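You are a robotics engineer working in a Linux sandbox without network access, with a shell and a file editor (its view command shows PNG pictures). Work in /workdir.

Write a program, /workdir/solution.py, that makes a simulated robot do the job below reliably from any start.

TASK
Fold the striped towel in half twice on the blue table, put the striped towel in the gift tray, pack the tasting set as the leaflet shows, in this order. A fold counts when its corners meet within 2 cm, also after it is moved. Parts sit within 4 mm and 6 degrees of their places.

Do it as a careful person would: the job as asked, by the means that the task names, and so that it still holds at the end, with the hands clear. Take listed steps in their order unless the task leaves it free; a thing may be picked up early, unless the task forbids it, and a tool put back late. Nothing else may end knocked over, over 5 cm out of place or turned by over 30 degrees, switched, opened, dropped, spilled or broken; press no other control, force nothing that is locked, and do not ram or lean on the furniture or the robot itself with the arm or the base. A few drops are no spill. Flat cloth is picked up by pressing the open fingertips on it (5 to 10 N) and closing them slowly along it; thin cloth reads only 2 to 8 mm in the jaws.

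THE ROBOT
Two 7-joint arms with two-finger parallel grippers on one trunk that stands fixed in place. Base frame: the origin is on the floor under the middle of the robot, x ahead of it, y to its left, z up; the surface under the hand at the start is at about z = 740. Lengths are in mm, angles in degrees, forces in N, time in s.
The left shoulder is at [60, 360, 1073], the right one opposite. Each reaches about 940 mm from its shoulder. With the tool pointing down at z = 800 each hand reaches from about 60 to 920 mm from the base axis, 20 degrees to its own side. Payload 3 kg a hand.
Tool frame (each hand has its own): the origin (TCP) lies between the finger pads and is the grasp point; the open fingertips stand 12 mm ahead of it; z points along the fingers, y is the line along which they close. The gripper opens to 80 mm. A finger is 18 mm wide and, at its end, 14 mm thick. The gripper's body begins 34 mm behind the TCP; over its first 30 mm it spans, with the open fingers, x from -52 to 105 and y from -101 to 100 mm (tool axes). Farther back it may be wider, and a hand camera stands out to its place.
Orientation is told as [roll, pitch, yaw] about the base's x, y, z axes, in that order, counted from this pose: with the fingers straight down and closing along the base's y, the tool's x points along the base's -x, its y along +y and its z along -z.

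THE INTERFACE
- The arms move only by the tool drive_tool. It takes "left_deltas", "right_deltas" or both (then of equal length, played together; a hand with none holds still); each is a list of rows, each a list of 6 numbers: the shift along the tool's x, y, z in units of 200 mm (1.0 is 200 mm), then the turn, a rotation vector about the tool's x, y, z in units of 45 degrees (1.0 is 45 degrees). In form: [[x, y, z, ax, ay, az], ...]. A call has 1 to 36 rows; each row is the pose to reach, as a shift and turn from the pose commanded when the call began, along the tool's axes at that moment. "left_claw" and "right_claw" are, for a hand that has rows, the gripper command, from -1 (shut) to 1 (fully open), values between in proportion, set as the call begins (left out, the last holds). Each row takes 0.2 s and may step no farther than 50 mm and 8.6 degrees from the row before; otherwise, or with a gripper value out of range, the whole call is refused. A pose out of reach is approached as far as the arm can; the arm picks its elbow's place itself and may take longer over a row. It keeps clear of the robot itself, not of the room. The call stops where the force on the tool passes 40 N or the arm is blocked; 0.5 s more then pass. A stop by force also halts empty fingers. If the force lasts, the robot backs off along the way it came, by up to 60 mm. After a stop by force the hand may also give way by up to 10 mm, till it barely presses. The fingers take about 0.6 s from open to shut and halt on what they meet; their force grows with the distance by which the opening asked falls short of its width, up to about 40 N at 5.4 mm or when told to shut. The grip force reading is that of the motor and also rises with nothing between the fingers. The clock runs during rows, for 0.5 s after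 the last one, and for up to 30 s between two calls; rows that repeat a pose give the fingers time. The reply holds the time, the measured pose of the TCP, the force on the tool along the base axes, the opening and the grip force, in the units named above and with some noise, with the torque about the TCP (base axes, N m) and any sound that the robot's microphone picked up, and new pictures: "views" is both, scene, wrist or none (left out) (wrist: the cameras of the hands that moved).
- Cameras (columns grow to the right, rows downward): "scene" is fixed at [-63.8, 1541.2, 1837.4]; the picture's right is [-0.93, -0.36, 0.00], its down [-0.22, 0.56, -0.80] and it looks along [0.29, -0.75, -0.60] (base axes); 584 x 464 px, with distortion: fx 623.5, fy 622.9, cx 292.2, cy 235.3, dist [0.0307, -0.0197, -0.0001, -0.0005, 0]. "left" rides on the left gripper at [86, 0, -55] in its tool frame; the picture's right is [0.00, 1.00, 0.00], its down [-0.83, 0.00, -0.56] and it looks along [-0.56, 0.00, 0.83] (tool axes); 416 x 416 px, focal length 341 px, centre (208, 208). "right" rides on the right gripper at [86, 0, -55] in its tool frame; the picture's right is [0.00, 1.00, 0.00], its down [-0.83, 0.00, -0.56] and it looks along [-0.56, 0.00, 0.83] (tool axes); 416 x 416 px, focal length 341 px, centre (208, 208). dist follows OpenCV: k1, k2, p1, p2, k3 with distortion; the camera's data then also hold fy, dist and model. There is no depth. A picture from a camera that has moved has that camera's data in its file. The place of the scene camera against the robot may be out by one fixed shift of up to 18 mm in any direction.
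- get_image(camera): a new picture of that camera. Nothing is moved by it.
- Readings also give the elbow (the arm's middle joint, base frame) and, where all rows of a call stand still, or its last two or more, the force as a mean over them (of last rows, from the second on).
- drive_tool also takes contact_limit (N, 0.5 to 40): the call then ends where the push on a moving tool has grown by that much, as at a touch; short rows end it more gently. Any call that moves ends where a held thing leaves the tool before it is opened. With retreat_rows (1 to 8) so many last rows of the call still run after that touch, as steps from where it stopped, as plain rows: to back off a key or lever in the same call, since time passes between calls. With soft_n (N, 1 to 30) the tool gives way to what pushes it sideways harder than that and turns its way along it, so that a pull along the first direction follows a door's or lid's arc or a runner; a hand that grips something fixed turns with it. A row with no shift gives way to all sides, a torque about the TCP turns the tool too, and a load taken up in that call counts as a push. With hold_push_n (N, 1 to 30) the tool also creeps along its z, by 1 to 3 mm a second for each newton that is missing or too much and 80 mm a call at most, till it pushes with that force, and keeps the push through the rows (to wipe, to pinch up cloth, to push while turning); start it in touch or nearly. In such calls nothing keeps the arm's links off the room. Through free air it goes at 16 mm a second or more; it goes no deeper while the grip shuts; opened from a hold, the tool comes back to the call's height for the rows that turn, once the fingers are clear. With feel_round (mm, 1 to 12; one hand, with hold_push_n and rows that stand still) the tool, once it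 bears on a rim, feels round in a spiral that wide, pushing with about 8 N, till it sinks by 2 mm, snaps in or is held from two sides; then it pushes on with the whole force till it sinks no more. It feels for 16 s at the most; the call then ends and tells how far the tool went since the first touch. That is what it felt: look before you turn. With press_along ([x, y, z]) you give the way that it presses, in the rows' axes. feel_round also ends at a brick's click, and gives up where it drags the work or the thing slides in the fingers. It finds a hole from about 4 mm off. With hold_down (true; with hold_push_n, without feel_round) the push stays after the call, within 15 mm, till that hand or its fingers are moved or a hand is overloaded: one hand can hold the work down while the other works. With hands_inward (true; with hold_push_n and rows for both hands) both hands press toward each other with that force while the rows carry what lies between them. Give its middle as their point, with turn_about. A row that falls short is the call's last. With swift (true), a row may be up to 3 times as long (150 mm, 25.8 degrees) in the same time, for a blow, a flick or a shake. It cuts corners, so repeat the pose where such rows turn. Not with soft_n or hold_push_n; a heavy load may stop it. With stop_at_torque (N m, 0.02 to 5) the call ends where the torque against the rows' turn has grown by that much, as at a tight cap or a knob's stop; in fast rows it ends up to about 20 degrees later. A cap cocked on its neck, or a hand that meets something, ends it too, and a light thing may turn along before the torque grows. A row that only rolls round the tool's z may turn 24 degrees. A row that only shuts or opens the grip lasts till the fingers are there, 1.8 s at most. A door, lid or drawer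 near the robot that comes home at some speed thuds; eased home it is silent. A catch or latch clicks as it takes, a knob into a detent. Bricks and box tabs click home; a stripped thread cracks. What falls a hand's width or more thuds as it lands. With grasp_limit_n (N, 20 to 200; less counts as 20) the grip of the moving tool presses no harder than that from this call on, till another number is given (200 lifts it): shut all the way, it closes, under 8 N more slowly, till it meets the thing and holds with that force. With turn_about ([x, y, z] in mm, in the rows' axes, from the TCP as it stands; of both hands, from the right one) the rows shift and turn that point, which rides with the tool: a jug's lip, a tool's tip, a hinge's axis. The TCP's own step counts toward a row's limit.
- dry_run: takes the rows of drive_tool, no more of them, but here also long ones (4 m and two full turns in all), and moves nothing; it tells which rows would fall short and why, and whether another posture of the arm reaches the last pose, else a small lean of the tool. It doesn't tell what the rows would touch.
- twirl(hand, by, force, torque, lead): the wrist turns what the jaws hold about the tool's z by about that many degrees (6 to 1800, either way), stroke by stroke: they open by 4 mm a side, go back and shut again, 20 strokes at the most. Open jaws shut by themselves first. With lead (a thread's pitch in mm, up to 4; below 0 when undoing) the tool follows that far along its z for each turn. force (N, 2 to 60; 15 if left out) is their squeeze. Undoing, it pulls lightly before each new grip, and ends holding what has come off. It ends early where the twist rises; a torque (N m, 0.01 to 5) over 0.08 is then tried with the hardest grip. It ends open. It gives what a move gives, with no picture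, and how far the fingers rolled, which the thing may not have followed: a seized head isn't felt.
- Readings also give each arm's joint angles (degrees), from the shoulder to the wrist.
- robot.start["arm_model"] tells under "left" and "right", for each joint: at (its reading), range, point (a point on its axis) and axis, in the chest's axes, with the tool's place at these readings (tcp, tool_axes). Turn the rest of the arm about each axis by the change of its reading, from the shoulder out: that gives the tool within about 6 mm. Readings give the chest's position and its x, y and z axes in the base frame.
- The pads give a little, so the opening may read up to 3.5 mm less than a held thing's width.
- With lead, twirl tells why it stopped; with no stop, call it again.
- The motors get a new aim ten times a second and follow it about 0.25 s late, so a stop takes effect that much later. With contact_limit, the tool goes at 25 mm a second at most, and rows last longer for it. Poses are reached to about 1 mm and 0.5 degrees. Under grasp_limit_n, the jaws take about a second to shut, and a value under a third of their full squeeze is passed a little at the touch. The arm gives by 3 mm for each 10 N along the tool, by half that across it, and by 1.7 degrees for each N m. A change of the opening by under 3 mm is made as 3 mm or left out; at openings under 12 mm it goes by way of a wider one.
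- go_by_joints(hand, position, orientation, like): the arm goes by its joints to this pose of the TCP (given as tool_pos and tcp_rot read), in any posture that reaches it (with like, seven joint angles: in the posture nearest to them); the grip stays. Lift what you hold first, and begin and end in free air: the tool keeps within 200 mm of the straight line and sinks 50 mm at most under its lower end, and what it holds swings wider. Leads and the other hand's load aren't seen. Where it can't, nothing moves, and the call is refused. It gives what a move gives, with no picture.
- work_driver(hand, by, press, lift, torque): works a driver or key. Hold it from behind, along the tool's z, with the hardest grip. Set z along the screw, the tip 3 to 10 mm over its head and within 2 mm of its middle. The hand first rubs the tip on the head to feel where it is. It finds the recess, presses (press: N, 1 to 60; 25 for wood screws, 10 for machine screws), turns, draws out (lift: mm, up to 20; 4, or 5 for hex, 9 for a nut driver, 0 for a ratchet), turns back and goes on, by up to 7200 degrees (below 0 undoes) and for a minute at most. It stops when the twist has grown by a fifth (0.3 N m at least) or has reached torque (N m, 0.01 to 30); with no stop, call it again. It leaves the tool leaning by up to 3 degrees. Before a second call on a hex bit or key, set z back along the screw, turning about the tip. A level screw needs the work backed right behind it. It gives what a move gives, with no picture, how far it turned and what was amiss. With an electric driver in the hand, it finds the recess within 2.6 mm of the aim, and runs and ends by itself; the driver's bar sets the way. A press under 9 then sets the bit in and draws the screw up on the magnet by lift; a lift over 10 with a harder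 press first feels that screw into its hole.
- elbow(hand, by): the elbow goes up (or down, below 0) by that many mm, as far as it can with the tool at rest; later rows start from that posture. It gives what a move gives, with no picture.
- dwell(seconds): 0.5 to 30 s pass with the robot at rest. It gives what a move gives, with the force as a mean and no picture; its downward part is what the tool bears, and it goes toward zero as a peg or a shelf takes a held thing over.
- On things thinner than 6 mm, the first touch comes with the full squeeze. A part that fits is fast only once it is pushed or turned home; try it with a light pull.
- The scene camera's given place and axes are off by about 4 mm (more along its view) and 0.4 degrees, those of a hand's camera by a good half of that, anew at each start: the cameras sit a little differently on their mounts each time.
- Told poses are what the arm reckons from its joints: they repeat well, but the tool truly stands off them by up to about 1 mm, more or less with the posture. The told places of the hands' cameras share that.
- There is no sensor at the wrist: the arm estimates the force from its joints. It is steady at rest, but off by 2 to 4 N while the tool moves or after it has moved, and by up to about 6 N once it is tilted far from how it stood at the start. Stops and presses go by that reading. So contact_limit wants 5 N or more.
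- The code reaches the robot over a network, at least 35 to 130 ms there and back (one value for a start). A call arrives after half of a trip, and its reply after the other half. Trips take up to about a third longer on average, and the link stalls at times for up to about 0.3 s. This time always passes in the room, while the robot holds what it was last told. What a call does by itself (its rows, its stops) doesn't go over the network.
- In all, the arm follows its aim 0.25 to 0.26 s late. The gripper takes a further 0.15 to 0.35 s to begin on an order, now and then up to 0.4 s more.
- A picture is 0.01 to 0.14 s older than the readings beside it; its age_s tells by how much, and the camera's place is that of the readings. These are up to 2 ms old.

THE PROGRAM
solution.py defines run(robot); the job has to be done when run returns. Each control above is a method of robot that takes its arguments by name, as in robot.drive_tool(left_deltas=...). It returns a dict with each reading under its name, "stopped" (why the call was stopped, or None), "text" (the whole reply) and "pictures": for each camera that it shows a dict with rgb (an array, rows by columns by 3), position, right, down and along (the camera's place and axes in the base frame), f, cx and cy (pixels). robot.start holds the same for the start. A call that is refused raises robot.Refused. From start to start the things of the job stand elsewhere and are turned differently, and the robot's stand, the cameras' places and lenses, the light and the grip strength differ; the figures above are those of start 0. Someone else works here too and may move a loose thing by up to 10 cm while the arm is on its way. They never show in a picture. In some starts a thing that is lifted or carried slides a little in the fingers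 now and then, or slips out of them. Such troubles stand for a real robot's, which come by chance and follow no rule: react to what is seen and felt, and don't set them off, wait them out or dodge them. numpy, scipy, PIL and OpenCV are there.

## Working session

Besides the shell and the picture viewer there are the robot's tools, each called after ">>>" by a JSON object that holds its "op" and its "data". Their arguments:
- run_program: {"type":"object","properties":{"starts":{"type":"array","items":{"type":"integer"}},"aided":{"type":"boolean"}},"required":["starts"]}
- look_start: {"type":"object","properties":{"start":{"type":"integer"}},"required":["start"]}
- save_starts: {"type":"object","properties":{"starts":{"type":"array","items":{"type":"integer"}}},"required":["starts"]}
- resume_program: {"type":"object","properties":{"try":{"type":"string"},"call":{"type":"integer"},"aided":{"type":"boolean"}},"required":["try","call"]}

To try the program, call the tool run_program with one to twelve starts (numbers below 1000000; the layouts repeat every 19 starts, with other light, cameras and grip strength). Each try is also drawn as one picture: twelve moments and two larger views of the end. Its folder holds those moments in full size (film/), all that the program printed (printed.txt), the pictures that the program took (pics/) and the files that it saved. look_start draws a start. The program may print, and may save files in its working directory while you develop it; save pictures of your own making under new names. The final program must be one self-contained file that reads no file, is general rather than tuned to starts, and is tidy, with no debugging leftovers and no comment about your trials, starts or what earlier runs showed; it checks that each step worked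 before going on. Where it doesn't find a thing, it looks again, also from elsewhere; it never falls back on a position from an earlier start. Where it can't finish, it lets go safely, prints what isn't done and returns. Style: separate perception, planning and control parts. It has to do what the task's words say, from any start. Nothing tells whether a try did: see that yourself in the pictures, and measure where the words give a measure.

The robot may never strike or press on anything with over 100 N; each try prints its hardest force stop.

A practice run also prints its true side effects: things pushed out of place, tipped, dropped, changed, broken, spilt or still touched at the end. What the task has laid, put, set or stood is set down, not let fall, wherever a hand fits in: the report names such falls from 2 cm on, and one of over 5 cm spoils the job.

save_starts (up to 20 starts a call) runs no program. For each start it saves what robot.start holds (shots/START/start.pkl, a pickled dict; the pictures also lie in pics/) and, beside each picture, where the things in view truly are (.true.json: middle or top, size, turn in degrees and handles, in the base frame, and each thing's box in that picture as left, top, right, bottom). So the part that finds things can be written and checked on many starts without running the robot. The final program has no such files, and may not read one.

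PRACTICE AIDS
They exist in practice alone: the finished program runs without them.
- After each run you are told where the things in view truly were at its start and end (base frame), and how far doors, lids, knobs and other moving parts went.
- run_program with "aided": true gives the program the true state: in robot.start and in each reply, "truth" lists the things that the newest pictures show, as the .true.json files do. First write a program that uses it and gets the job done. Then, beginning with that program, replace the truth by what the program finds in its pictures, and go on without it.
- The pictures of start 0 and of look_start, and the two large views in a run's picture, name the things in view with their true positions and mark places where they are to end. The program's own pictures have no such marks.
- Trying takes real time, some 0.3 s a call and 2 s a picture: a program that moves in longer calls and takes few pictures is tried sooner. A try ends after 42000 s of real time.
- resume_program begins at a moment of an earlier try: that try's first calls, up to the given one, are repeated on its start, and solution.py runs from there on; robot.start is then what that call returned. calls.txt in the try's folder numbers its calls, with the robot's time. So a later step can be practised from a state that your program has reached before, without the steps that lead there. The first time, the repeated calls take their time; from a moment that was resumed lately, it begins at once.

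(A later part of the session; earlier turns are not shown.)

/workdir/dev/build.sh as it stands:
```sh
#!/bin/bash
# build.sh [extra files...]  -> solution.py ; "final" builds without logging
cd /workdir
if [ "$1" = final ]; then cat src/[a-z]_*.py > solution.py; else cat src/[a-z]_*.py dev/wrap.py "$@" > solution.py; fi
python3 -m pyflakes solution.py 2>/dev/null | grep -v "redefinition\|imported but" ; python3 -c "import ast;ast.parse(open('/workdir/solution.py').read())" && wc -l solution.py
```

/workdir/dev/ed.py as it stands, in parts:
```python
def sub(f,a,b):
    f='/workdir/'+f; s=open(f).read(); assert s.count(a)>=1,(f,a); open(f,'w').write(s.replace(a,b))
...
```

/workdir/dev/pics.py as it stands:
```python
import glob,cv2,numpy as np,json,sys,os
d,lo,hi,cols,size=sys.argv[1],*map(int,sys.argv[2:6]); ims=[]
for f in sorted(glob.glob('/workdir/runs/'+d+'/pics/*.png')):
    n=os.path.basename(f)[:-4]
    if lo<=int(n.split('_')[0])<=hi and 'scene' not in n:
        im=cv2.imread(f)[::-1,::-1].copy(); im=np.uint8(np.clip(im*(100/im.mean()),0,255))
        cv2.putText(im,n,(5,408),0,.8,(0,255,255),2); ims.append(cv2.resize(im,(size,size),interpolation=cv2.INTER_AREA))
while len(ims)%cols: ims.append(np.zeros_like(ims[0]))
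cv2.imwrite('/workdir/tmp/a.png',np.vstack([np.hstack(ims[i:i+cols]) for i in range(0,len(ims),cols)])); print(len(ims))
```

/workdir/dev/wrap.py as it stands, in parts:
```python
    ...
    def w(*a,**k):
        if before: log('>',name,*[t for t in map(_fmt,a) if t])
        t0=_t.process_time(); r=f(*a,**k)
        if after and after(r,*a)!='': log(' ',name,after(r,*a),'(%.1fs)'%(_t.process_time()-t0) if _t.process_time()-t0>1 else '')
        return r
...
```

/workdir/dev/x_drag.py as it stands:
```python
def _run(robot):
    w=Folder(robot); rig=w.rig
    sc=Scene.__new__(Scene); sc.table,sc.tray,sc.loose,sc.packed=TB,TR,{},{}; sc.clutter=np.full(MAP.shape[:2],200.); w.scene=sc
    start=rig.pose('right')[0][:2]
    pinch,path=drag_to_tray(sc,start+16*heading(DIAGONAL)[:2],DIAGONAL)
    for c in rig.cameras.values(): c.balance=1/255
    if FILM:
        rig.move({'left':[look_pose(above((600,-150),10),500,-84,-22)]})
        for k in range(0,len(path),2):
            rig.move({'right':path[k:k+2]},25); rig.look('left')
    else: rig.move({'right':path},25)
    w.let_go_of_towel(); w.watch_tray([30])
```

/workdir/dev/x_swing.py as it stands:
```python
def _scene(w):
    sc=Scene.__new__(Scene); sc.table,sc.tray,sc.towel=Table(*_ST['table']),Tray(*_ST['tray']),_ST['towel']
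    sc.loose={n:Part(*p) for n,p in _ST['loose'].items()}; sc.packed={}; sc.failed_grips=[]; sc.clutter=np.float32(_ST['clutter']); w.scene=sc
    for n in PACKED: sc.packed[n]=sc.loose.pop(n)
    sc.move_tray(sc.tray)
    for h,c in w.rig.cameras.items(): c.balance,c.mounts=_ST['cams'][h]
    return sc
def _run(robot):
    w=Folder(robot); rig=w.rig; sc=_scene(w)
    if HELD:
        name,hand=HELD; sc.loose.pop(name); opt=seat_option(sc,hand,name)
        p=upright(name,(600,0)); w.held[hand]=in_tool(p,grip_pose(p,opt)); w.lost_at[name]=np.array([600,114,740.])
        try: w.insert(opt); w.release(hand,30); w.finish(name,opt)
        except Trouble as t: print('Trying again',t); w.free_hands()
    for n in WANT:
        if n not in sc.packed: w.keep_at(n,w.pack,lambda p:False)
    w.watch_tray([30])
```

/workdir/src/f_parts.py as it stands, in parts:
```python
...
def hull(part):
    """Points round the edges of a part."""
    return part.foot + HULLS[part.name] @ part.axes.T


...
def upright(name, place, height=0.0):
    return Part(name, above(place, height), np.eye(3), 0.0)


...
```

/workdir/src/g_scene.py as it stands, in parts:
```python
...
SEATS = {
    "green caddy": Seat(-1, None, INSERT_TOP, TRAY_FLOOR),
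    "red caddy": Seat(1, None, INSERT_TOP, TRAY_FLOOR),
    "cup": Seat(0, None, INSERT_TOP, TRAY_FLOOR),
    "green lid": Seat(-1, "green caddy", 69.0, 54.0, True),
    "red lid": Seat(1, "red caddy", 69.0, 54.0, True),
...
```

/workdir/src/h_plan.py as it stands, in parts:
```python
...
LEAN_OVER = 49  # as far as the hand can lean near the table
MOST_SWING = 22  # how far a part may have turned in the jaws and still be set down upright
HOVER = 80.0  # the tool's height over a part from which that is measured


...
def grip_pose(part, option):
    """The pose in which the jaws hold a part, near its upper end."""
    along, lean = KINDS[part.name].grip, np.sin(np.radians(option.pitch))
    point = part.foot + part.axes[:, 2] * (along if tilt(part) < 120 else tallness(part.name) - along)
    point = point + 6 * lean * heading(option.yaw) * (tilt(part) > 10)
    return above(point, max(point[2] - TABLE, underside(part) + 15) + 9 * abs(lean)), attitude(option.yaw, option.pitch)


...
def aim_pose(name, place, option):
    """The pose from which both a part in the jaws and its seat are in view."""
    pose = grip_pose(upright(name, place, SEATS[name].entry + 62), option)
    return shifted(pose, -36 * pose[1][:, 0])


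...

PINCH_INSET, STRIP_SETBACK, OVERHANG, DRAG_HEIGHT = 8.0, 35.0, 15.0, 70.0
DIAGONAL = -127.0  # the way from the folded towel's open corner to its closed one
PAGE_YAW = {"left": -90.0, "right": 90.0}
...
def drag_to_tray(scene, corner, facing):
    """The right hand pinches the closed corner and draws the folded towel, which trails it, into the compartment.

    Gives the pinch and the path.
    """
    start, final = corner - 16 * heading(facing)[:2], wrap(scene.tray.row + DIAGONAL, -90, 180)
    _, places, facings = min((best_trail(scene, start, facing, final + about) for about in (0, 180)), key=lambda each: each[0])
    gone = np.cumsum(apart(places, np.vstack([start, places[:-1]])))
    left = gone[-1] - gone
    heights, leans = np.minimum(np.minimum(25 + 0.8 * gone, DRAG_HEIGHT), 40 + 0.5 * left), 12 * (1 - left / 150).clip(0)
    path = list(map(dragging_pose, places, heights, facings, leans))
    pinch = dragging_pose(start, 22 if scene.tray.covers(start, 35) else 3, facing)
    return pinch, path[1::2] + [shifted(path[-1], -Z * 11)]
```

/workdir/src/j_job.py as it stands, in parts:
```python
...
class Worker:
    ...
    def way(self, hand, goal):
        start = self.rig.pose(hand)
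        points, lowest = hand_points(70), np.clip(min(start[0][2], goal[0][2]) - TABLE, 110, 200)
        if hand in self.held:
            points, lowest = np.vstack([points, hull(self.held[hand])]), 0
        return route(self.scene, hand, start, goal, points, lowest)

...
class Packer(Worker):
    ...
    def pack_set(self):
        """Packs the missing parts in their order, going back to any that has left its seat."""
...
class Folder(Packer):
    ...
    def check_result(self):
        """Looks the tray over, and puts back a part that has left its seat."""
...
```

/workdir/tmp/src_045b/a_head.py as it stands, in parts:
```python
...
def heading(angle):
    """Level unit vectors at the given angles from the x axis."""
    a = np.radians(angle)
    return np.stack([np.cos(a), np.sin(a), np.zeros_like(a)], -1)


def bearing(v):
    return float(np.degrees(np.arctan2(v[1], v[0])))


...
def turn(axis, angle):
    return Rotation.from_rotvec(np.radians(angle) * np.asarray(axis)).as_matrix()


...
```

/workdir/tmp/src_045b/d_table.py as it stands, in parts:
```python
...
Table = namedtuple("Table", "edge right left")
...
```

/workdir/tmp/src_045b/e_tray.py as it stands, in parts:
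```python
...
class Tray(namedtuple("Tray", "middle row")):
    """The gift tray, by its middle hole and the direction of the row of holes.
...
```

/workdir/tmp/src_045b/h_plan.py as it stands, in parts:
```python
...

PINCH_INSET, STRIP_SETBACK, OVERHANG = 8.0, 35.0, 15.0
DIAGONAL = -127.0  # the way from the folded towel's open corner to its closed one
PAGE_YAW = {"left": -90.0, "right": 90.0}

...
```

View /workdir/tmp/b.png

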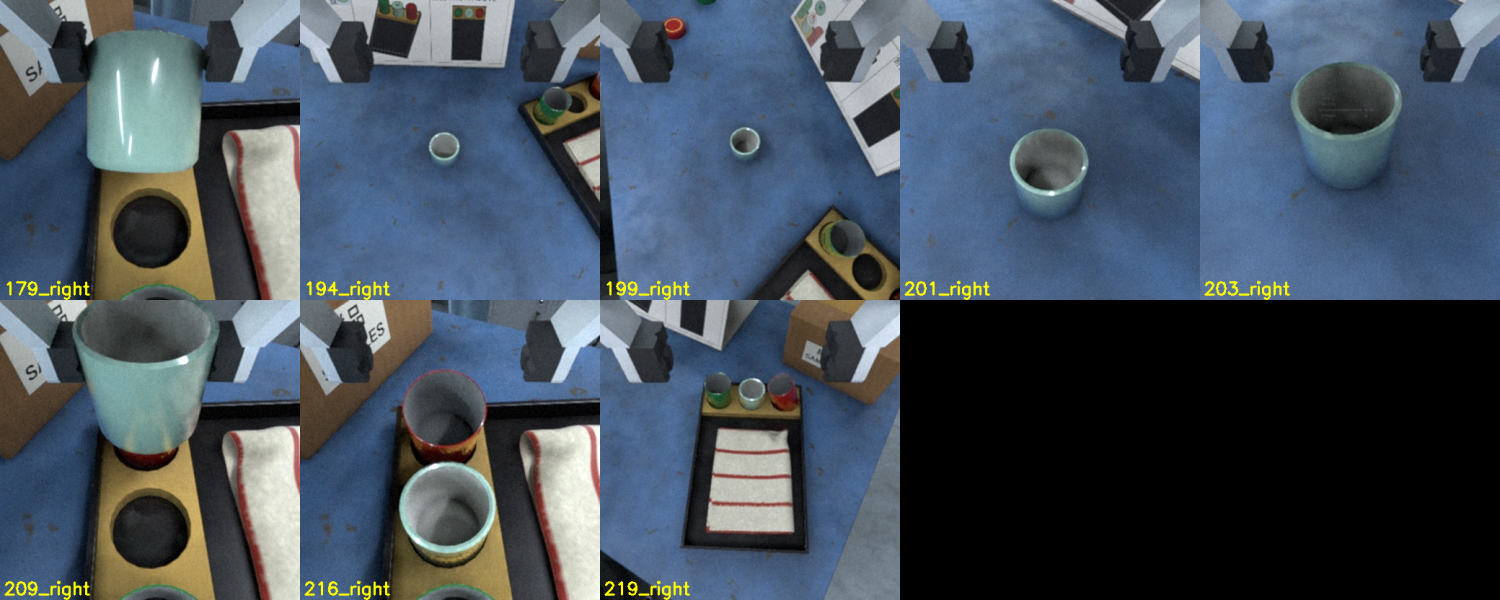

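View /workdir/tmp/a.png

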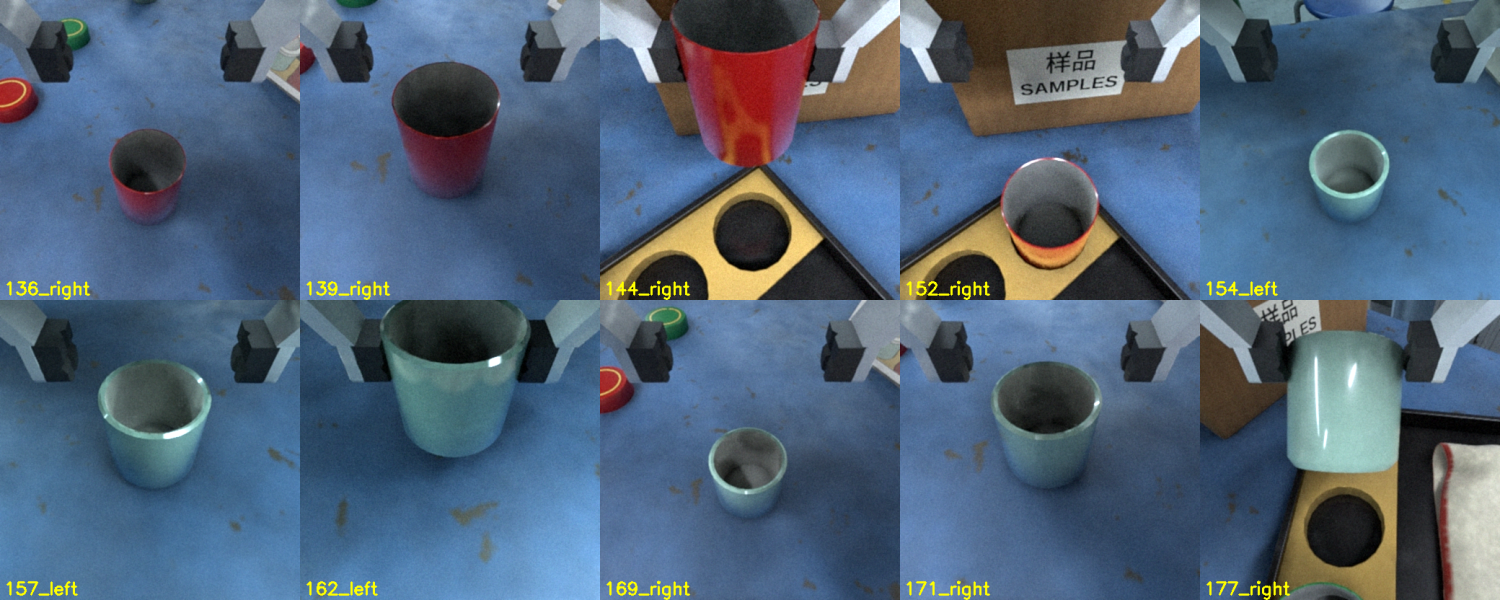

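```bash
cd /workdir && grep -n "INSERT_TOP\b" src/e_tray.py | head -3; sed -n 1,75p src/e_tray.py; sed -n 60,280p src/f_parts.py
```

```text
6:TRAY_FLOOR, TOWEL_IN_TRAY, INSERT_TOP, TRAY_HEIGHT = 5.0, 10.0, 20.2, 24.0
49:    points, tangents = ring(HOLE_RADIUS, INSERT_TOP)
52:    wall = (unit(rays) * np.cross(tangents, Z)).sum(1) * (INSERT_TOP - TRAY_FLOOR)


# ---------------------------------------------------------------- the tray

HOLE_RADIUS, HOLE_PITCH = 26.1, 65.6
TRAY_FLOOR, TOWEL_IN_TRAY, INSERT_TOP, TRAY_HEIGHT = 5.0, 10.0, 20.2, 24.0


class Tray(namedtuple("Tray", "middle row")):
    """The gift tray, by its middle hole and the direction of the row of holes.

    Seen from above with the holes at the top, the row runs from left to right.
    """

    def hole(self, index):
        return self.middle + heading(self.row)[:2] * index * HOLE_PITCH

    def compartment(self):
        """The middle of the part that takes the towel."""
        return self.middle + heading(self.row - 90)[:2] * 160

    def beyond(self, points, middle, halves):
        local = (points[..., :2] - middle) @ turn(Z, self.row)[:2, :2]
        return (np.abs(local) - halves).max(-1)

    def outside(self, points):
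        """How far points lie outside the tray."""
        return self.beyond(points, self.middle + heading(self.row - 90)[:2] * 126, (104, 165))

    def from_walls(self, points):
        """How far points lie from the walls and the insert."""
        return np.maximum(self.outside(points), -self.beyond(points, self.compartment(), (99, 126)))

    def covers(self, points, margin):
        return self.outside(points) < margin

    def contains(self, points, margin):
        """Whether points lie in the compartment."""
        return self.beyond(points, self.compartment(), (99, 126)) < margin


def gilding(profiles):
    """Strength of the rise of the insert's gold along profiles."""
    return np.diff(profiles @ np.array([0.6, 0.4, -0.7]), axis=1)


def hole_outline(values, view):
    """The rim of a hole at x and y, but for where a thin strip of its wall blurs it."""
    points, tangents = ring(HOLE_RADIUS, INSERT_TOP)
    points = points + above(values, 0)
    rays = points - view.origin
    wall = (unit(rays) * np.cross(tangents, Z)).sum(1) * (INSERT_TOP - TRAY_FLOOR)
    return points, tangents, (wall < 0.3) | (wall > 0.011 * norm(rays))


def insert_outline(values, view):
    """The three holes, from the middle one's x and y and the direction of their row."""
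    return joined(hole_outline(Tray(values[:2], values[2]).hole(index), view) for index in (-1, 0, 1))


def find_tray(views):
    tones = overhead(views, INSERT_TOP)
    gold = usually((tones[..., 2] < -0.09) & (tones[..., 1] < -0.62 * tones[..., 2]), tones)
    found = []
    for patch in patches(morph(gold, cv2.MORPH_CLOSE, 60)):
        corners = rectangle(patch)
        depth, width = sides(corners)
        if 170 < max(depth, width) < 230 and 50 < min(depth, width) < 100:
            row = bearing(corners[0] - corners[1 if width > depth else 3])
            found.append(fit_outline(views, insert_outline, [*corners.mean(0), row], [10, 10, 5], (8, 4, 2), gilding))
    best = max(found, key=lambda fit: fit.support, default=None)
    if best is None or best.support < 0.5:
        return None
    trays = [Tray(best.values[:2], best.values[2] + about) for about in (0, 180)]
    return min(trays, key=lambda tray: np.nanmean(blueness(tones)[:, tray.covers(MAP, -20)] > 0.135))
    "insert": ((0.045, -0.133), (0.065, -0.146), 0.015, (-1.4, -0.7)),
    "tray": ((-0.015, 0.015), (0.010, -0.005), 0.020, (-3.2, -2.1)),
}


def by_score(part):
    return part.score


def tallness(name):
    return KINDS[name].sections[-1].high


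def centre(part):
    return part.foot + part.axes[:, 2] * tallness(part.name) / 2


def hull(part):
    """Points round the edges of a part."""
    return part.foot + HULLS[part.name] @ part.axes.T


def underside(part):
    """The height of a part's lowest point over the table."""
    return hull(part)[:, 2].min() - TABLE


def top(part):
    return hull(part)[:, 2].max() - TABLE


def tilt(part):
    return np.degrees(np.arccos(np.clip(part.axes[2, 2], -1, 1)))


def stands_on_table(part):
    return tilt(part) < 10 and underside(part) < 1


def upright(name, place, height=0.0):
    return Part(name, above(place, height), np.eye(3), 0.0)


def resting(name, place, height, axes):
    """A part that is turned in any way and rests on a surface at a height."""
    part = Part(name, np.zeros(3), axes, 0.0)
    return part._replace(foot=above(place - centre(part)[:2], height - hull(part)[:, 2].min()))


def stances(name, place, height, tilts):
    """The ways in which a part may have come to rest at a place."""
    return [resting(name, place, height, turn(Z, yaw) @ turn(Y, angle))
            for angle in tilts for yaw in range(0, 360 if angle % 180 else 1, 30)]


def paint_likeness(view):
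    """How much each pixel looks like any ground, then how much more like each other paint than like table."""
    def likeness(start, end, width, brightness):
        stretch, tint = np.float32(np.subtract(end, start)), tones[..., 1:] - np.float32(start)
        off = norm(tint - (tint @ stretch / (stretch @ stretch)).clip(0, 1)[..., None] * stretch) / width
        return np.exp(-0.5 * (off ** 2 + ((tones[..., 0] - tones[..., 0].clip(*brightness)) / 0.2) ** 2))

    rows, columns = np.indices(view.image.shape[:2])
    tones = tone(view.colour(np.stack([columns, rows], -1)))
    table, *others = (likeness(*paint) for paint in PAINTS.values())
    ground = np.max([table, *(0.8 * likeness(*paint) for paint in OTHER_GROUNDS.values())], 0)
    return np.stack([ground, *(each - 0.5 * table for each in others)])


def drawing(view, part, step):
    """Pixels, some mm apart, that a part and a band of table round it would cover, and their paints."""
    zoom = (centre(part) - view.origin) @ view.axes[:, 2] / view.focal / step
    size = int(130 / step)
    corner = view.project(centre(part)) - size / 2 / zoom

    def circle(radius, height):
        pixels = view.project(part.foot + ring(radius, height, 20)[0] @ part.axes.T)
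        return np.int32((pixels - corner) * zoom * 16)

    canvas = np.zeros((size, size), np.uint8)
    number = list(PAINTS).index
    eye = (view.origin - part.foot) @ part.axes[:, 2]
    for section in sorted(KINDS[part.name].sections, key=lambda each: -abs((each.low + each.high) / 2 - eye)):
        hull = cv2.convexHull(np.vstack([circle(section.radius, section.low), circle(section.radius, section.high)]))
        cv2.fillConvexPoly(canvas, hull, number(section.wall), shift=4)
        if not section.low < eye < section.high:
            height, discs = (section.high, section.top) if eye > section.low else (section.low, section.bottom)
            for radius, paint in discs:
                cv2.fillConvexPoly(canvas, circle(radius, height), number(paint), shift=4)
    rows, columns = np.nonzero(cv2.distanceTransform(np.uint8(canvas == 0), cv2.DIST_L2, 3) * step < 7.5)
    return corner + np.column_stack([columns, rows]) / zoom, canvas[rows, columns]


def best_match(views, likenesses, part, reach, step):
    """The part moved to where, within reach, the views look most like it."""
    steps = np.arange(-reach, reach + 0.1, step)
    shifts = np.stack(np.meshgrid(steps, steps, [0.0]), -1).reshape(-1, 3)
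    total, seen = np.zeros(len(shifts)), np.zeros(len(shifts))
    for view, likeness in zip(views, likenesses):
        moved = view.project(centre(part) + shifts)
        if (centre(part) - view.origin) @ view.axes[:, 2] < 90 or not view.shows(moved).any():
            continue
        pixels, paints = drawing(view, part, min(step, 3.5))
        u, v = np.int32(pixels + (moved - view.project(centre(part)))[:, None] + 0.5).clip(0, likeness.shape[1] - 1).T
        values, used = likeness[paints[:, None], v, u], np.unique(paints)
        band = paints == 0
        values[band] -= 0.5 * likeness[used[1:, None, None], v[band], u[band]].max(0, initial=0)
        members = np.float32(paints == used[:, None])
        areas, shown = members.sum(1, keepdims=True), members @ np.isfinite(values)
        weights = shown / np.sqrt(areas) / np.sqrt(areas).sum()
        total += (weights * np.sqrt((members @ np.nan_to_num(values) / np.maximum(shown, 1)).clip(0))).sum(0)
        seen += weights.sum(0)
    scores = (total / np.maximum(seen, 0.85)) ** 2
    return part._replace(foot=part.foot + shifts[np.argmax(scores)], score=scores.max())


def recognise(views, guesses, is_possible, least):
    """The upright guesses that the views bear out, best first: each part once, and no two in one place."""
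    likenesses = [paint_likeness(view) for view in views]
    rough = sorted(filter(is_possible, (best_match(views, likenesses, guess, 25, 5.0) for guess in guesses)), key=by_score)
    fine = [best_match(views, likenesses, part, 4.5, 1.5) for part in rough[-60:] if part.score > least - 0.15]
    parts = {}
    for part in sorted(fine, key=by_score, reverse=True):
        taken = any(apart(part.foot, other.foot) < 38 for other in parts.values())
        if part.score > least and part.name not in parts and not taken:
            parts[part.name] = part
    return parts


def locate(views, guesses, reach, is_possible, settled):
    """Of guesses at one part in any stance, the one that colours and edges together bear out best."""
    likenesses = [paint_likeness(view) for view in views]
    rough = sorted(filter(is_possible, (best_match(views, likenesses, guess, reach, 5.0) for guess in guesses)), key=by_score)
    fits = filter(is_possible, (settled(measure_free(views, part, 8, 12)) for part in rough[-50:]))
    return max((fit._replace(score=fit.score * best_match(views, likenesses, fit, 3, 1.5).score) for fit in fits),
               key=by_score, default=None)


def likely_places(views, table):
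    """Places, 50 mm apart, near which something small stands out from the table."""
    standing_out = (usually(blueness(tones) < 0.15, tones) for tones in (overhead(views, h) for h in (15, 50)))
    things = np.any([morph(mask, cv2.MORPH_OPEN, 15) & ~morph(mask, cv2.MORPH_OPEN, 110) for mask in standing_out], 0)
    return np.unique(np.round(MAP[things & on_table(table, MAP)][:, :2] / 50), axis=0) * 50


def part_outline(name, foot, axes, view, whole):
    """A part's rims, and with whole also its skirts and flanks: points, tangents, which show, which get brighter."""
    def curve(points, tangents, shown=True, change=0):
        return points, tangents * (change or 1), np.full(len(points), shown), np.full(len(points), change != 0)

    def circle(radius, height, faces_eye, change=0):
        points, tangents = ring(radius, height)
        near_side = (points[:, :2] @ eye[:2] > 1.5 * radius ** 2) & (change == 0)
        return curve(points, tangents, faces_eye | near_side, change)

    kind, eye = KINDS[name], (view.origin - foot) @ axes
    curves = [circle(radius, height, eye[2] > height, change) for radius, height, change in kind.rims]
    curves += [circle(radius, height, eye[2] < height) for radius, height in kind.skirts if whole]
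    body = kind.sections[0]
    for side in (1, -1) if whole and body.high > 30 else ():
        flank = body.radius * heading(bearing(eye) + side * np.degrees(np.arccos(min(body.radius / norm(eye[:2]), 1))))
        curves.append(curve(*line(flank + Z * 6, flank + Z * (body.high - 12), 16)))
    points, tangents, shown, brighter = joined(curves)
    rays, heights = eye - points, points[:, 2]
    for section in kind.sections:
        between = (heights < section.low - 1) & (eye[2] > section.low) | (heights > section.high + 1) & (eye[2] < section.high)
        for height in (section.low, section.high):
            crossing = points + rays * (height - points[:, 2:]) / rays[:, 2:]
            shown &= ~between | (norm(crossing[:, :2]) > section.radius + 0.5)
    return foot + points @ axes.T, tangents @ axes.T, shown, brighter


def fit_part(views, name, place, guess, spread, reaches, whole=False):
    """Fits the values from which place gives a part's foot and axes."""
    brighter = part_outline(name, *place(guess), views[0], whole)[3]
    fit = fit_outline(views, lambda values, view: part_outline(name, *place(values), view, whole)[:3], guess, spread,
                      reaches, lambda profiles: np.where(brighter[:, None], brightening(profiles), contrast(profiles)))
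    return Part(name, *place(fit.values), fit.support)


def measure_standing(view, part):
    """The exact place of an upright part; its score is the share of its rims that were found."""
    def place(values):
        return np.r_[values, part.foot[2]], np.eye(3)

    return fit_part([view], part.name, place, part.foot[:2], [5.0, 5.0], (8, 4, 3))


def seek_standing(view, part):
    """Like measure_standing, for a part that may be some way off; also how well the colours agree there."""
    rough = best_match([view], [paint_likeness(view)], part, 15, 3.0)
    return max(measure_standing(view, rough), measure_standing(view, part), key=by_score), rough.score


def measure_free(views, part, rise, swing):
    """The exact place of a part that may be higher or lower and turned otherwise than was thought."""
    def place(values):
        change = Rotation.from_rotvec(part.axes[:, :2] @ np.radians(values[3:])).as_matrix()
        return centre(part) + values[:3] + change @ (part.foot - centre(part)), change @ part.axes

    return fit_part(views, part.name, place, np.zeros(5), [6.0, 6.0, rise, swing, swing], (10, 6, 3), True)


def measure_held(view, part):
    """The exact place of a part in the jaws, which may have slid and turned between the pads."""
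    position, rotation = view.tool

    def place(values):
        swing = turn(rotation[:, 1], values[3])
        return position + rotation @ values[:3] + swing @ (part.foot - position), swing @ part.axes

    def fit(guess, spread):
        return fit_part([view], part.name, place, np.array(guess, float), spread, (14, 8, 4, 3), True)

    best = fit((0, 0, 0, 0), [1.0, 1.0, 0.7, 1.5])
    for enough, swings in ((0.78, (0, -12, 12)), (0.5, (-25, 25, -38, 38, -51, 51, -64, 64))):
        if best.score < enough:
            slid = max((fit((x, 0, z, swing), [3, 1, 3, 5])
                        for x in (0, -6, 6, -12, 12) for z in (0, 6, 12, -5) for swing in swings), key=by_score)
            best = slid if slid.score > best.score + 0.22 else best
    return best
```

```bash
cd /workdir && python3 - <<'EOF'
exec(open('dev/ed.py').read())
sub('h_plan',"""MOST_SWING = 22  # how far a part may have turned in the jaws and still be set down upright
""","""MOST_SWING = 22  # how far a part may have turned in the jaws and still be set down upright
MOST_SLIDE = 16.0  # how far it may slide toward the fingertips and still be held
""")
sub('h_plan',"""    pose = grip_pose(upright(name, place, SEATS[name].entry + 62), option)
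""","""    height = max(SEATS[name].entry + 62, max(seat.entry for seat in SEATS.values()) + MOST_SLIDE + 15)
    pose = grip_pose(upright(name, place, height), option)
""")
sub('j_job',"""            points, lowest = np.vstack([points, hull(self.held[hand])]), 0
""","""            points, lowest = np.vstack([points, hull(self.held[hand]), hull(self.held[hand]) + Z * MOST_SLIDE]), 0
""")
EOF
cat dev/ed.py; grep -n MOST_SLIDE src/*; cat > tmp/k.py <<'EOF'
PACKED=['green caddy','red caddy']; HELD=('cup','right'); WANT=['cup']
_r0=_run
def _run(robot):
    _r0(robot); w=_S['w']; w.pack_set(); w.check_result()
EOF
dev/build.sh tmp/state.py dev/x_swing.py tmp/k.py
```

```text
def sub(f,a,b):
    f='/workdir/'+f; s=open(f).read(); assert s.count(a)>=1,(f,a); open(f,'w').write(s.replace(a,b))
def cut(f,a,b,new):
    f='/workdir/'+f; s=open(f).read(); i=s.index(a); j=s.index(b,i) if b else len(s); open(f,'w').write(s[:i]+new+s[j:])
2012 solution.pyTraceback (most recent call last):
  File "<stdin>", line 2, in <module>
  File "<string>", line 2, in sub
FileNotFoundError: [Errno 2] No such file or directory: '/workdir/h_plan'
```

>>> {"op": "resume_program", "data": {"try": "047_start778820", "call": 142}}

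```text
start 778820: the program ran to its end; ended at 797 s after 216 calls; force stops 0; side effects: none; picture: runs/057_start778820/film.png
truly, at the start (base frame, mm): striped towel middle [593.0, 26.0, 741.0], its own corners [[461.0, 234.0, 741.0], [430.0, -159.0, 742.0], [726.0, -183.0, 741.0], [757.0, 211.0, 741.0]], 100% lying open; blue table top [690.0, 10.0, 740.0], turned -90.0 degrees; gift tray top [576.0, -384.0, 745.0], turned -63.0 degrees; gift tray middle [607.0, -369.0, 752.0], turned -63.0 degrees; tea caddy middle [883.0, 359.0, 772.0], turned 12.0 degrees; tea caddy middle [644.0, 496.0, 772.0], turned 168.0 degrees; tasting cup middle [769.0, 434.0, 765.0], turned 79.0 degrees; cup infuser middle [404.0, 291.0, 760.0], turned 53.0 degrees; cup lid middle [418.0, 462.0, 752.0], turned -25.0 degrees; caddy lid middle [620.0, 375.0, 749.0], turned -79.0 degrees; caddy lid middle [523.0, 284.0, 749.0], turned -108.0 degrees
truly, at the end (base frame, mm): striped towel middle [574.0, -392.0, 749.0], its own corners [[456.0, -371.0, 749.0], [459.0, -377.0, 752.0], [454.0, -373.0, 746.0], [454.0, -373.0, 748.0]], 26% lying open; gift tray top [576.0, -386.0, 745.0], turned -63.0 degrees; gift tray middle [607.0, -371.0, 752.0], turned -63.0 degrees; tea caddy middle [689.0, -256.0, 777.0], turned -155.0 degrees; tea caddy middle [749.0, -373.0, 777.0], turned 89.0 degrees; tasting cup middle [719.0, -314.0, 770.0], turned -75.0 degrees; cup infuser middle [719.0, -313.0, 781.0], turned 152.0 degrees; cup lid middle [719.0, -312.0, 807.0], turned -34.0 degrees; caddy lid middle [689.0, -256.0, 803.0], turned 133.0 degrees; caddy lid middle [749.0, -373.0, 803.0], turned 148.0 degrees
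t513 Trying again: stopped in row 11 (right hand): the held thing left the tool.
```

```bash
cd /workdir; grep -n MOST_SLIDE src/*; grep -n "red\|PRINT\|NOT\|!" runs/057_start778820/log.txt | cut -c1-240
```

```text
23:404.8 #44   !  ['heard: snap'] [([691.7, -254.0, 823.4], [9, 35, 0, 106, 0, 37, 70])] ['stay', 'press_home', 'finish', 'pack']
25:408.6 #47 > pick red lid (left yaw -29 pitch 0 cost 0)
26:414.4 #49   confirm red lid [521.7 284.7   0. ] tilt 0.0 sc 0.97 moved 0.4  
27:417.0 #51   confirm red lid [522.  284.4   0. ] tilt 0.0 sc 0.98 moved 0.4  
30:424.7 #56   measure_held red lid [528.6 113.7  21.1] tilt 0.6 sc 0.85 moved [0.2, -0.6, 0.6]  
32:430.0 #59 > pick red lid (right yaw 65 pitch 0 cost 0)
33:441.7 #62   confirm red lid [529.1 114.7   0. ] tilt 0.0 sc 0.95 moved 1.5  
34:443.9 #64   confirm red lid [529.1 114.9   0. ] tilt 0.0 sc 0.98 moved 0.2  
37:453.5 #69   measure_held red lid [ 783.  -383.1  129.5] tilt 0.6 sc 0.80 moved [0.6, 0.6, -0.1]  
41:469.1 #78   !  ['heard: snap'] [([751.3, -373.7, 823.3], [-4, 43, 3, 92, -3, 44, 21])] ['stay', 'press_home', 'finish', 'pack']
42:472.3 #81   pack red lid [ 748.9 -372.9   54. ] tilt 0.0 sc 0.89  (1.7s)
55:513.3 #102   ! stopped in row 11 (right hand): the held thing left the tool; the commanded pose is now th [] [([618.1, -162.5, 845.4], [-11, 31, 31, 117, -25, 38, -63])] ['move', 'travel', 'insert', 'pack']
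56:513.3 #102 PRINT Trying again: stopped in row 11 (right hand): the held thing left the tool.
```

```bash
cd /workdir && python3 - <<'EOF'
exec(open('dev/ed.py').read())
sub('src/h_plan.py',"""MOST_SWING = 22  # how far a part may have turned in the jaws and still be set down upright
""","""MOST_SWING = 22  # how far a part may have turned in the jaws and still be set down upright
MOST_SLIDE = 16.0  # how far it may slide toward the fingertips and still be held
""")
sub('src/h_plan.py',"""    pose = grip_pose(upright(name, place, SEATS[name].entry + 62), option)
""","""    height = max(SEATS[name].entry + 62, max(seat.entry for seat in SEATS.values()) + MOST_SLIDE + 15)
    pose = grip_pose(upright(name, place, height), option)
""")
sub('src/j_job.py',"""            points, lowest = np.vstack([points, hull(self.held[hand])]), 0
""","""            points, lowest = np.vstack([points, hull(self.held[hand]), hull(self.held[hand]) + Z * MOST_SLIDE]), 0
""")
EOF
grep -n MOST_SLIDE src/*; dev/build.sh final; cp solution.py tmp/final_058.py; rm -rf tmp/src_058; cp -r src tmp/src_058; python3 dev/pics.py 053_start883388 1 999 6 260
```

```text
src/h_plan.py:159:MOST_SLIDE = 16.0  # how far it may slide toward the fingertips and still be held
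src/h_plan.py:182:    height = max(SEATS[name].entry + 62, max(seat.entry for seat in SEATS.values()) + MOST_SLIDE + 15)
src/j_job.py:19:            points, lowest = np.vstack([points, hull(self.held[hand]), hull(self.held[hand]) + Z * MOST_SLIDE]), 0
1906 solution.py
12
```

View /workdir/tmp/a.png

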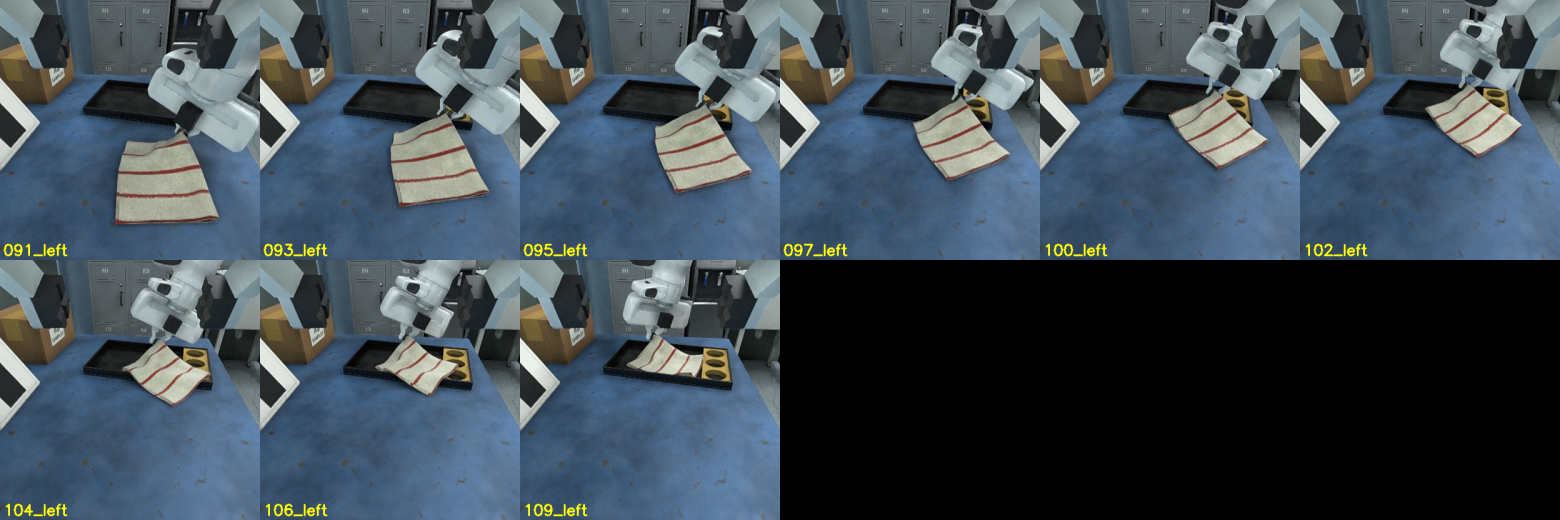

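```bash
cd /workdir && cat > tmp/k.py <<'EOF'
TB=Table(342.,-537.,666.); TR=Tray(np.array([431.37,-286.47]),82.89); FILM=True
EOF
cat > tmp/k2.py <<'EOF'
_d=drag_to_tray
def drag_to_tray(*a):
    pinch,path=_d(*a); out=[]
    for k,(p,R) in enumerate(path):
        f=bearing(R[:,0]); s=min((k+1)/3,1,max(len(path)-2-k,0)/4)
        out.append((p,turn(Z,LAG*s)@turn(heading(f),BANK*s)@R))
    return pinch,out
BANK,LAG=0,30
EOF
dev/build.sh dev/x_drag.py tmp/k.py tmp/k2.py
```

```text
2012 solution.py
```

>>> {"op": "resume_program", "data": {"try": "047_start883388", "call": 65}}

```text
start 883388: the program ran to its end; ended at 190 s after 30 calls; force stops 0; side effects: none; picture: runs/058_start883388/film.png
truly, at the start (base frame, mm): striped towel middle [543.0, 77.0, 741.0], its own corners [[394.0, 273.0, 741.0], [397.0, -121.0, 742.0], [693.0, -119.0, 741.0], [690.0, 275.0, 741.0]], 98% lying open; blue table top [690.0, 60.0, 740.0], turned -90.0 degrees; gift tray top [589.0, -308.0, 745.0], turned 82.0 degrees; gift tray middle [555.0, -304.0, 752.0], turned 82.0 degrees; tea caddy middle [617.0, 555.0, 772.0], turned 28.0 degrees; tea caddy middle [761.0, 228.0, 772.0], turned 46.0 degrees; tasting cup middle [635.0, 384.0, 765.0], turned 33.0 degrees; cup infuser middle [739.0, 389.0, 760.0], turned -13.0 degrees; cup lid middle [530.0, 530.0, 752.0], turned -148.0 degrees; caddy lid middle [540.0, 430.0, 749.0], turned -70.0 degrees; caddy lid middle [517.0, 330.0, 749.0], turned -98.0 degrees; samples carton middle [925.0, -380.0, 805.0], turned -93.0 degrees
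truly, at the end (base frame, mm): striped towel middle [589.0, -314.0, 752.0], its own corners [[506.0, -227.0, 749.0], [510.0, -233.0, 753.0], [508.0, -230.0, 746.0], [507.0, -230.0, 748.0]], 23% lying open; blue table top [690.0, 60.0, 740.0], turned -90.0 degrees; gift tray top [589.0, -308.0, 745.0], turned 82.0 degrees; gift tray middle [555.0, -304.0, 752.0], turned 82.0 degrees; tea caddy middle [617.0, 555.0, 772.0], turned 28.0 degrees; tea caddy middle [763.0, 510.0, 772.0], turned 48.0 degrees; tasting cup middle [635.0, 384.0, 765.0], turned 33.0 degrees; cup infuser middle [739.0, 389.0, 760.0], turned -13.0 degrees; cup lid middle [530.0, 530.0, 752.0], turned -148.0 degrees; caddy lid middle [540.0, 430.0, 749.0], turned -70.0 degrees; caddy lid middle [517.0, 330.0, 749.0], turned -98.0 degrees; leaflet middle [921.0, 46.0, 873.0], turned -89.0 degrees
truly, parts that move: gummed tape dispenser feed button slides from 0 (shut) to 4 (open) mm: -0 at the start, -0 to -0 on the way, -0 at the end
```

```bash
cd /workdir; python3 dev/pics.py $(ls runs|tail -1) 1 999 6 260
```

```text
12
```

View /workdir/tmp/a.png

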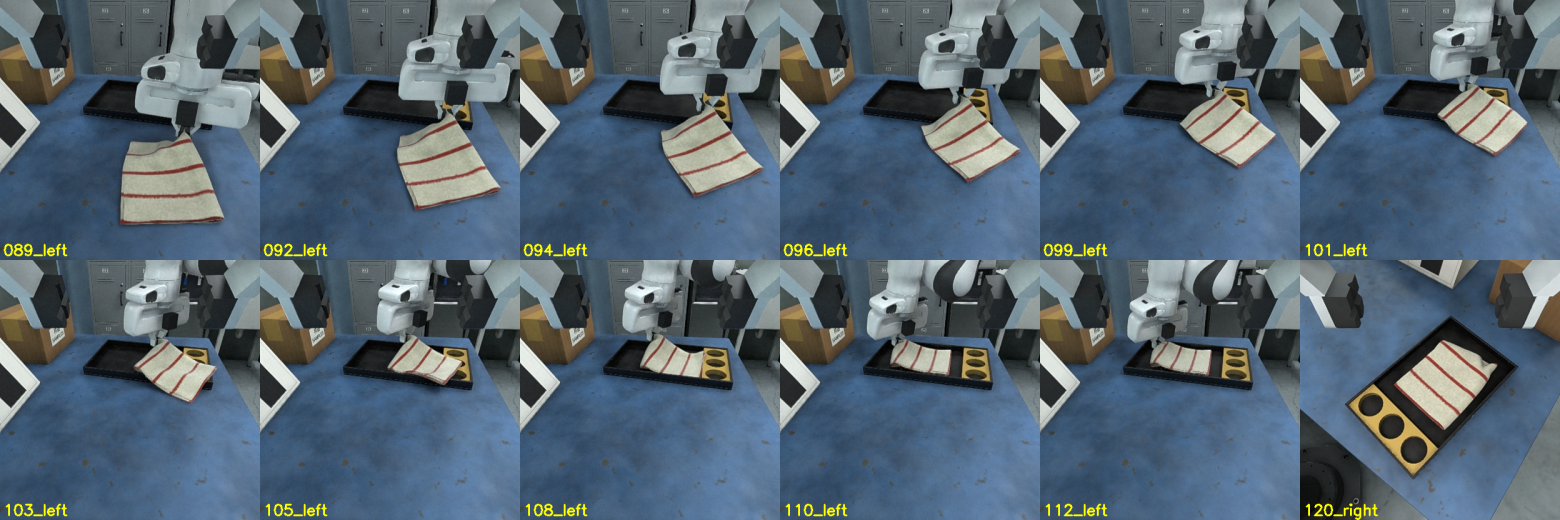

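```bash
cd /workdir && sed -i 's/^BANK,LAG=.*/BANK,LAG=0,-35/' tmp/k2.py && dev/build.sh dev/x_drag.py tmp/k.py tmp/k2.py
```

```text
2012 solution.py
```

>>> {"op": "resume_program", "data": {"try": "047_start883388", "call": 65}}

```text
start 883388: the program ran to its end; ended at 195 s after 30 calls; force stops 0; side effects: none; picture: runs/059_start883388/film.png
truly, at the start (base frame, mm): striped towel middle [543.0, 77.0, 741.0], its own corners [[394.0, 273.0, 741.0], [397.0, -121.0, 742.0], [693.0, -119.0, 741.0], [690.0, 275.0, 741.0]], 98% lying open; blue table top [690.0, 60.0, 740.0], turned -90.0 degrees; gift tray top [589.0, -308.0, 745.0], turned 82.0 degrees; gift tray middle [555.0, -304.0, 752.0], turned 82.0 degrees; tea caddy middle [617.0, 555.0, 772.0], turned 28.0 degrees; tea caddy middle [761.0, 228.0, 772.0], turned 46.0 degrees; tasting cup middle [635.0, 384.0, 765.0], turned 33.0 degrees; cup infuser middle [739.0, 389.0, 760.0], turned -13.0 degrees; cup lid middle [530.0, 530.0, 752.0], turned -148.0 degrees; caddy lid middle [540.0, 430.0, 749.0], turned -70.0 degrees; caddy lid middle [517.0, 330.0, 749.0], turned -98.0 degrees; samples carton middle [925.0, -380.0, 805.0], turned -93.0 degrees
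truly, at the end (base frame, mm): striped towel middle [594.0, -305.0, 750.0], its own corners [[516.0, -212.0, 748.0], [516.0, -218.0, 754.0], [514.0, -217.0, 746.0], [514.0, -216.0, 748.0]], 25% lying open; blue table top [690.0, 60.0, 740.0], turned -90.0 degrees; gift tray top [589.0, -308.0, 745.0], turned 82.0 degrees; gift tray middle [555.0, -304.0, 752.0], turned 82.0 degrees; tea caddy middle [617.0, 555.0, 772.0], turned 28.0 degrees; tea caddy middle [763.0, 510.0, 772.0], turned 48.0 degrees; tasting cup middle [635.0, 384.0, 765.0], turned 33.0 degrees; cup infuser middle [739.0, 389.0, 760.0], turned -13.0 degrees; cup lid middle [530.0, 530.0, 752.0], turned -148.0 degrees; caddy lid middle [540.0, 430.0, 749.0], turned -70.0 degrees; caddy lid middle [517.0, 330.0, 749.0], turned -98.0 degrees; leaflet middle [921.0, 46.0, 873.0], turned -89.0 degrees
```

```bash
cd /workdir; python3 dev/pics.py $(ls runs|tail -1) 1 999 6 260
```

```text
12
```

View /workdir/tmp/a.png

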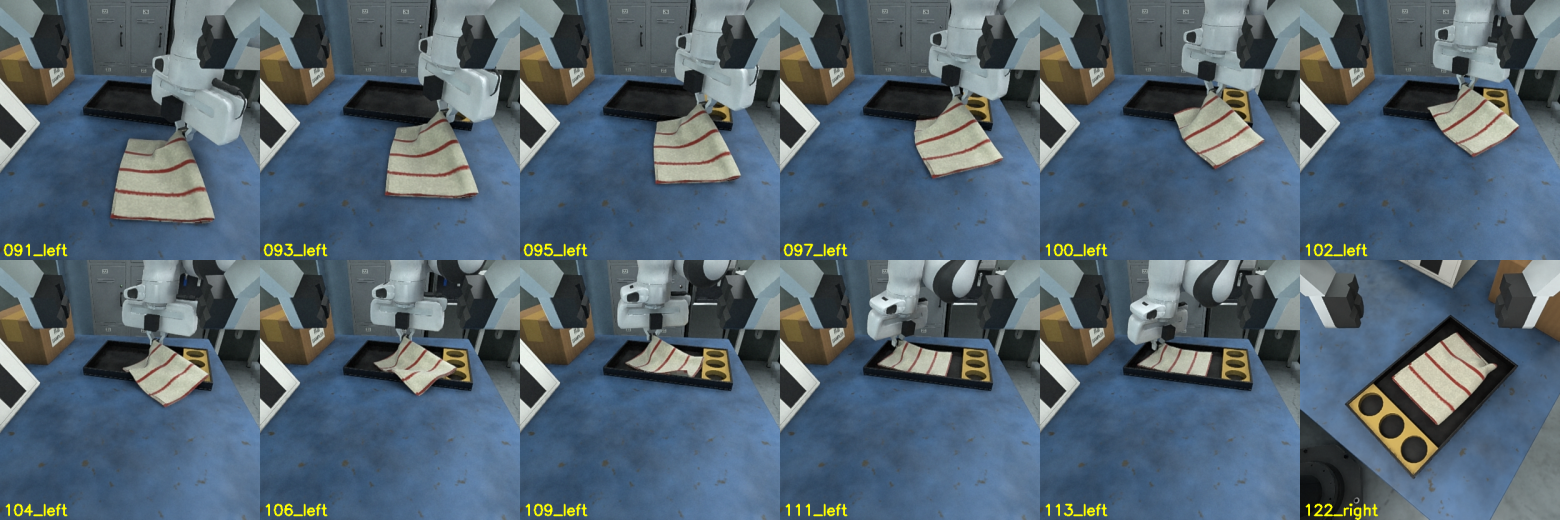

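```bash
cd /workdir && python3 - <<'EOF'
exec(open('dev/ed.py').read())
sub('src/h_plan.py',"""    Gives the pinch and the path.
    \"\"\"
    start, final""","""    On the way the hand lags behind the towel's turn, which spreads the short edge so that it rides over the tray's wall.
    Gives the pinch and the path.
    \"\"\"
    start, final""")
sub('src/h_plan.py',"""    path = list(map(dragging_pose, places, heights, facings, leans))
""","""    lags = DRAG_LAG * np.minimum(gone / 60, left / 100).clip(0, 1)
    path = list(map(dragging_pose, places, heights, facings - lags, leans))
""")
sub('src/h_plan.py',"""PINCH_INSET, STRIP_SETBACK, OVERHANG, DRAG_HEIGHT = 8.0, 35.0, 15.0, 70.0
""","""PINCH_INSET, STRIP_SETBACK, OVERHANG = 8.0, 35.0, 15.0
DRAG_HEIGHT, DRAG_LAG = 70.0, 25.0
""")
EOF
dev/build.sh dev/x_drag.py tmp/k.py; cat dev/drag.py | head -40
```

```text
2007 solution.py
exec(open('/workdir/dev/lib.py').read())
import warnings,ast; warnings.simplefilter('ignore')
def scene_of(V):
    S=[v for v in V if 'survey' in v.p['tag']]
    table=find_table(S); sc=Scene(S,table,find_tray(S),find_cloth(S[:2],table,2) if find_cloth(S[:2],table,2) is not None else find_cloth(S[2:4],table,2)); return sc
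try: SC=pickle.load(open('/workdir/tmp/drag.pkl','rb'))
except Exception:
    SC={}
    for run in('040','042'):
        for s in runsof(run):
            if s%19 in SC: continue
            sc=scene_of(dviews(run,s)); txt=open(f'runs/{run}_start{s}/log.txt').read().split('> lay_in_tray')[0]
            sc.towel=np.array(ast.literal_eval(re.findall(r'find_cloth (\[\[.*?\]\])',txt)[-1])); SC[s%19]=sc
    pickle.dump(SC,open('/workdir/tmp/drag.pkl','wb'))
ims=[]
for k in sorted(SC):
    sc=SC[k]; pinch,path=drag_to_tray(sc,sc.towel[1],DIAGONAL)
    im=np.full((300,260,3),255,np.uint8); px=lambda p:np.int32(np.stack([(150-np.asarray(p)[...,1])/3.4,(1000-np.asarray(p)[...,0])/3.],-1))
    im[:]=np.where((sc.from_clutter(np.stack(np.meshgrid(1000-3.*np.arange(300),150-3.4*np.arange(260),indexing='ij'),-1))<0)[...,None],200,255)
    t=sc.tray; c=t.middle+heading(t.row-90)[:2]*126
    cv2.polylines(im,[px([c+a*104*heading(t.row)[:2]+b*165*heading(t.row-90)[:2] for a,b in((1,1),(1,-1),(-1,-1),(-1,1))])],True,(0,0,0))
    for i in(-1,0,1): cv2.circle(im,tuple(px(t.hole(i)).tolist()),8,(0,150,200))
    cv2.polylines(im,[px(sc.towel)],True,(0,0,255)); cv2.polylines(im,[px([p[0][:2] for p in [pinch]+path])],False,(255,0,0))
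    cv2.line(im,tuple(px((sc.table.edge,150)).tolist()),tuple(px((sc.table.edge,sc.table.right)).tolist()),(255,128,0))
    for p in path[4::5]+path[-1:]:
        f=bearing(p[1][:,0]); q=p[0][:2]-16*-heading(f)[:2]; R=turn(Z,f+127)[:2,:2]
        cv2.polylines(im,[px(q+np.array([[0,0],[148,0],[148,197],[0,197]])@R.T)],True,(0,180,0))
    final=wrap(sc.tray.row+DIAGONAL,-90,180)
    cv2.putText(im,'L%d res %.0f'%(k,wrap(bearing(path[-1][1][:,0])-final)),(2,295),0,.5,(0,0,0),1); ims.append(im)
ims+=[ims[0]*0]*(-len(ims)%7)
cv2.imwrite('tmp/a.png',np.vstack([np.hstack(ims[i:i+7]) for i in range(0,len(ims),7)]))
import time
for k in sorted(SC):
    sc=SC[k]; t0=time.time(); pinch,path=drag_to_tray(sc,sc.towel[1],DIAGONAL); P=np.array([p[0][:2] for p in path[:-1]]); F=np.array([bearing(p[1][:,0]) for p in path[:-1]])
    sl=[wrap(bearing(d)-f) for d,f in zip(np.diff(P,axis=0),F)]
    print('yaw %.0f twist %.0f'%(bearing(-path[-1][1][:,0]),wrist_angles('right',path[-1])[0]),'L%d res %.0f slant first %.0f last %.0f max %.0f len %.0f %.1fs'%(k,wrap(F[-1]-wrap(sc.tray.row+DIAGONAL,-90,180)),sl[0],sl[-1],max(np.abs(sl)),norm(np.diff(P,axis=0)).sum(),time.time()-t0))
```

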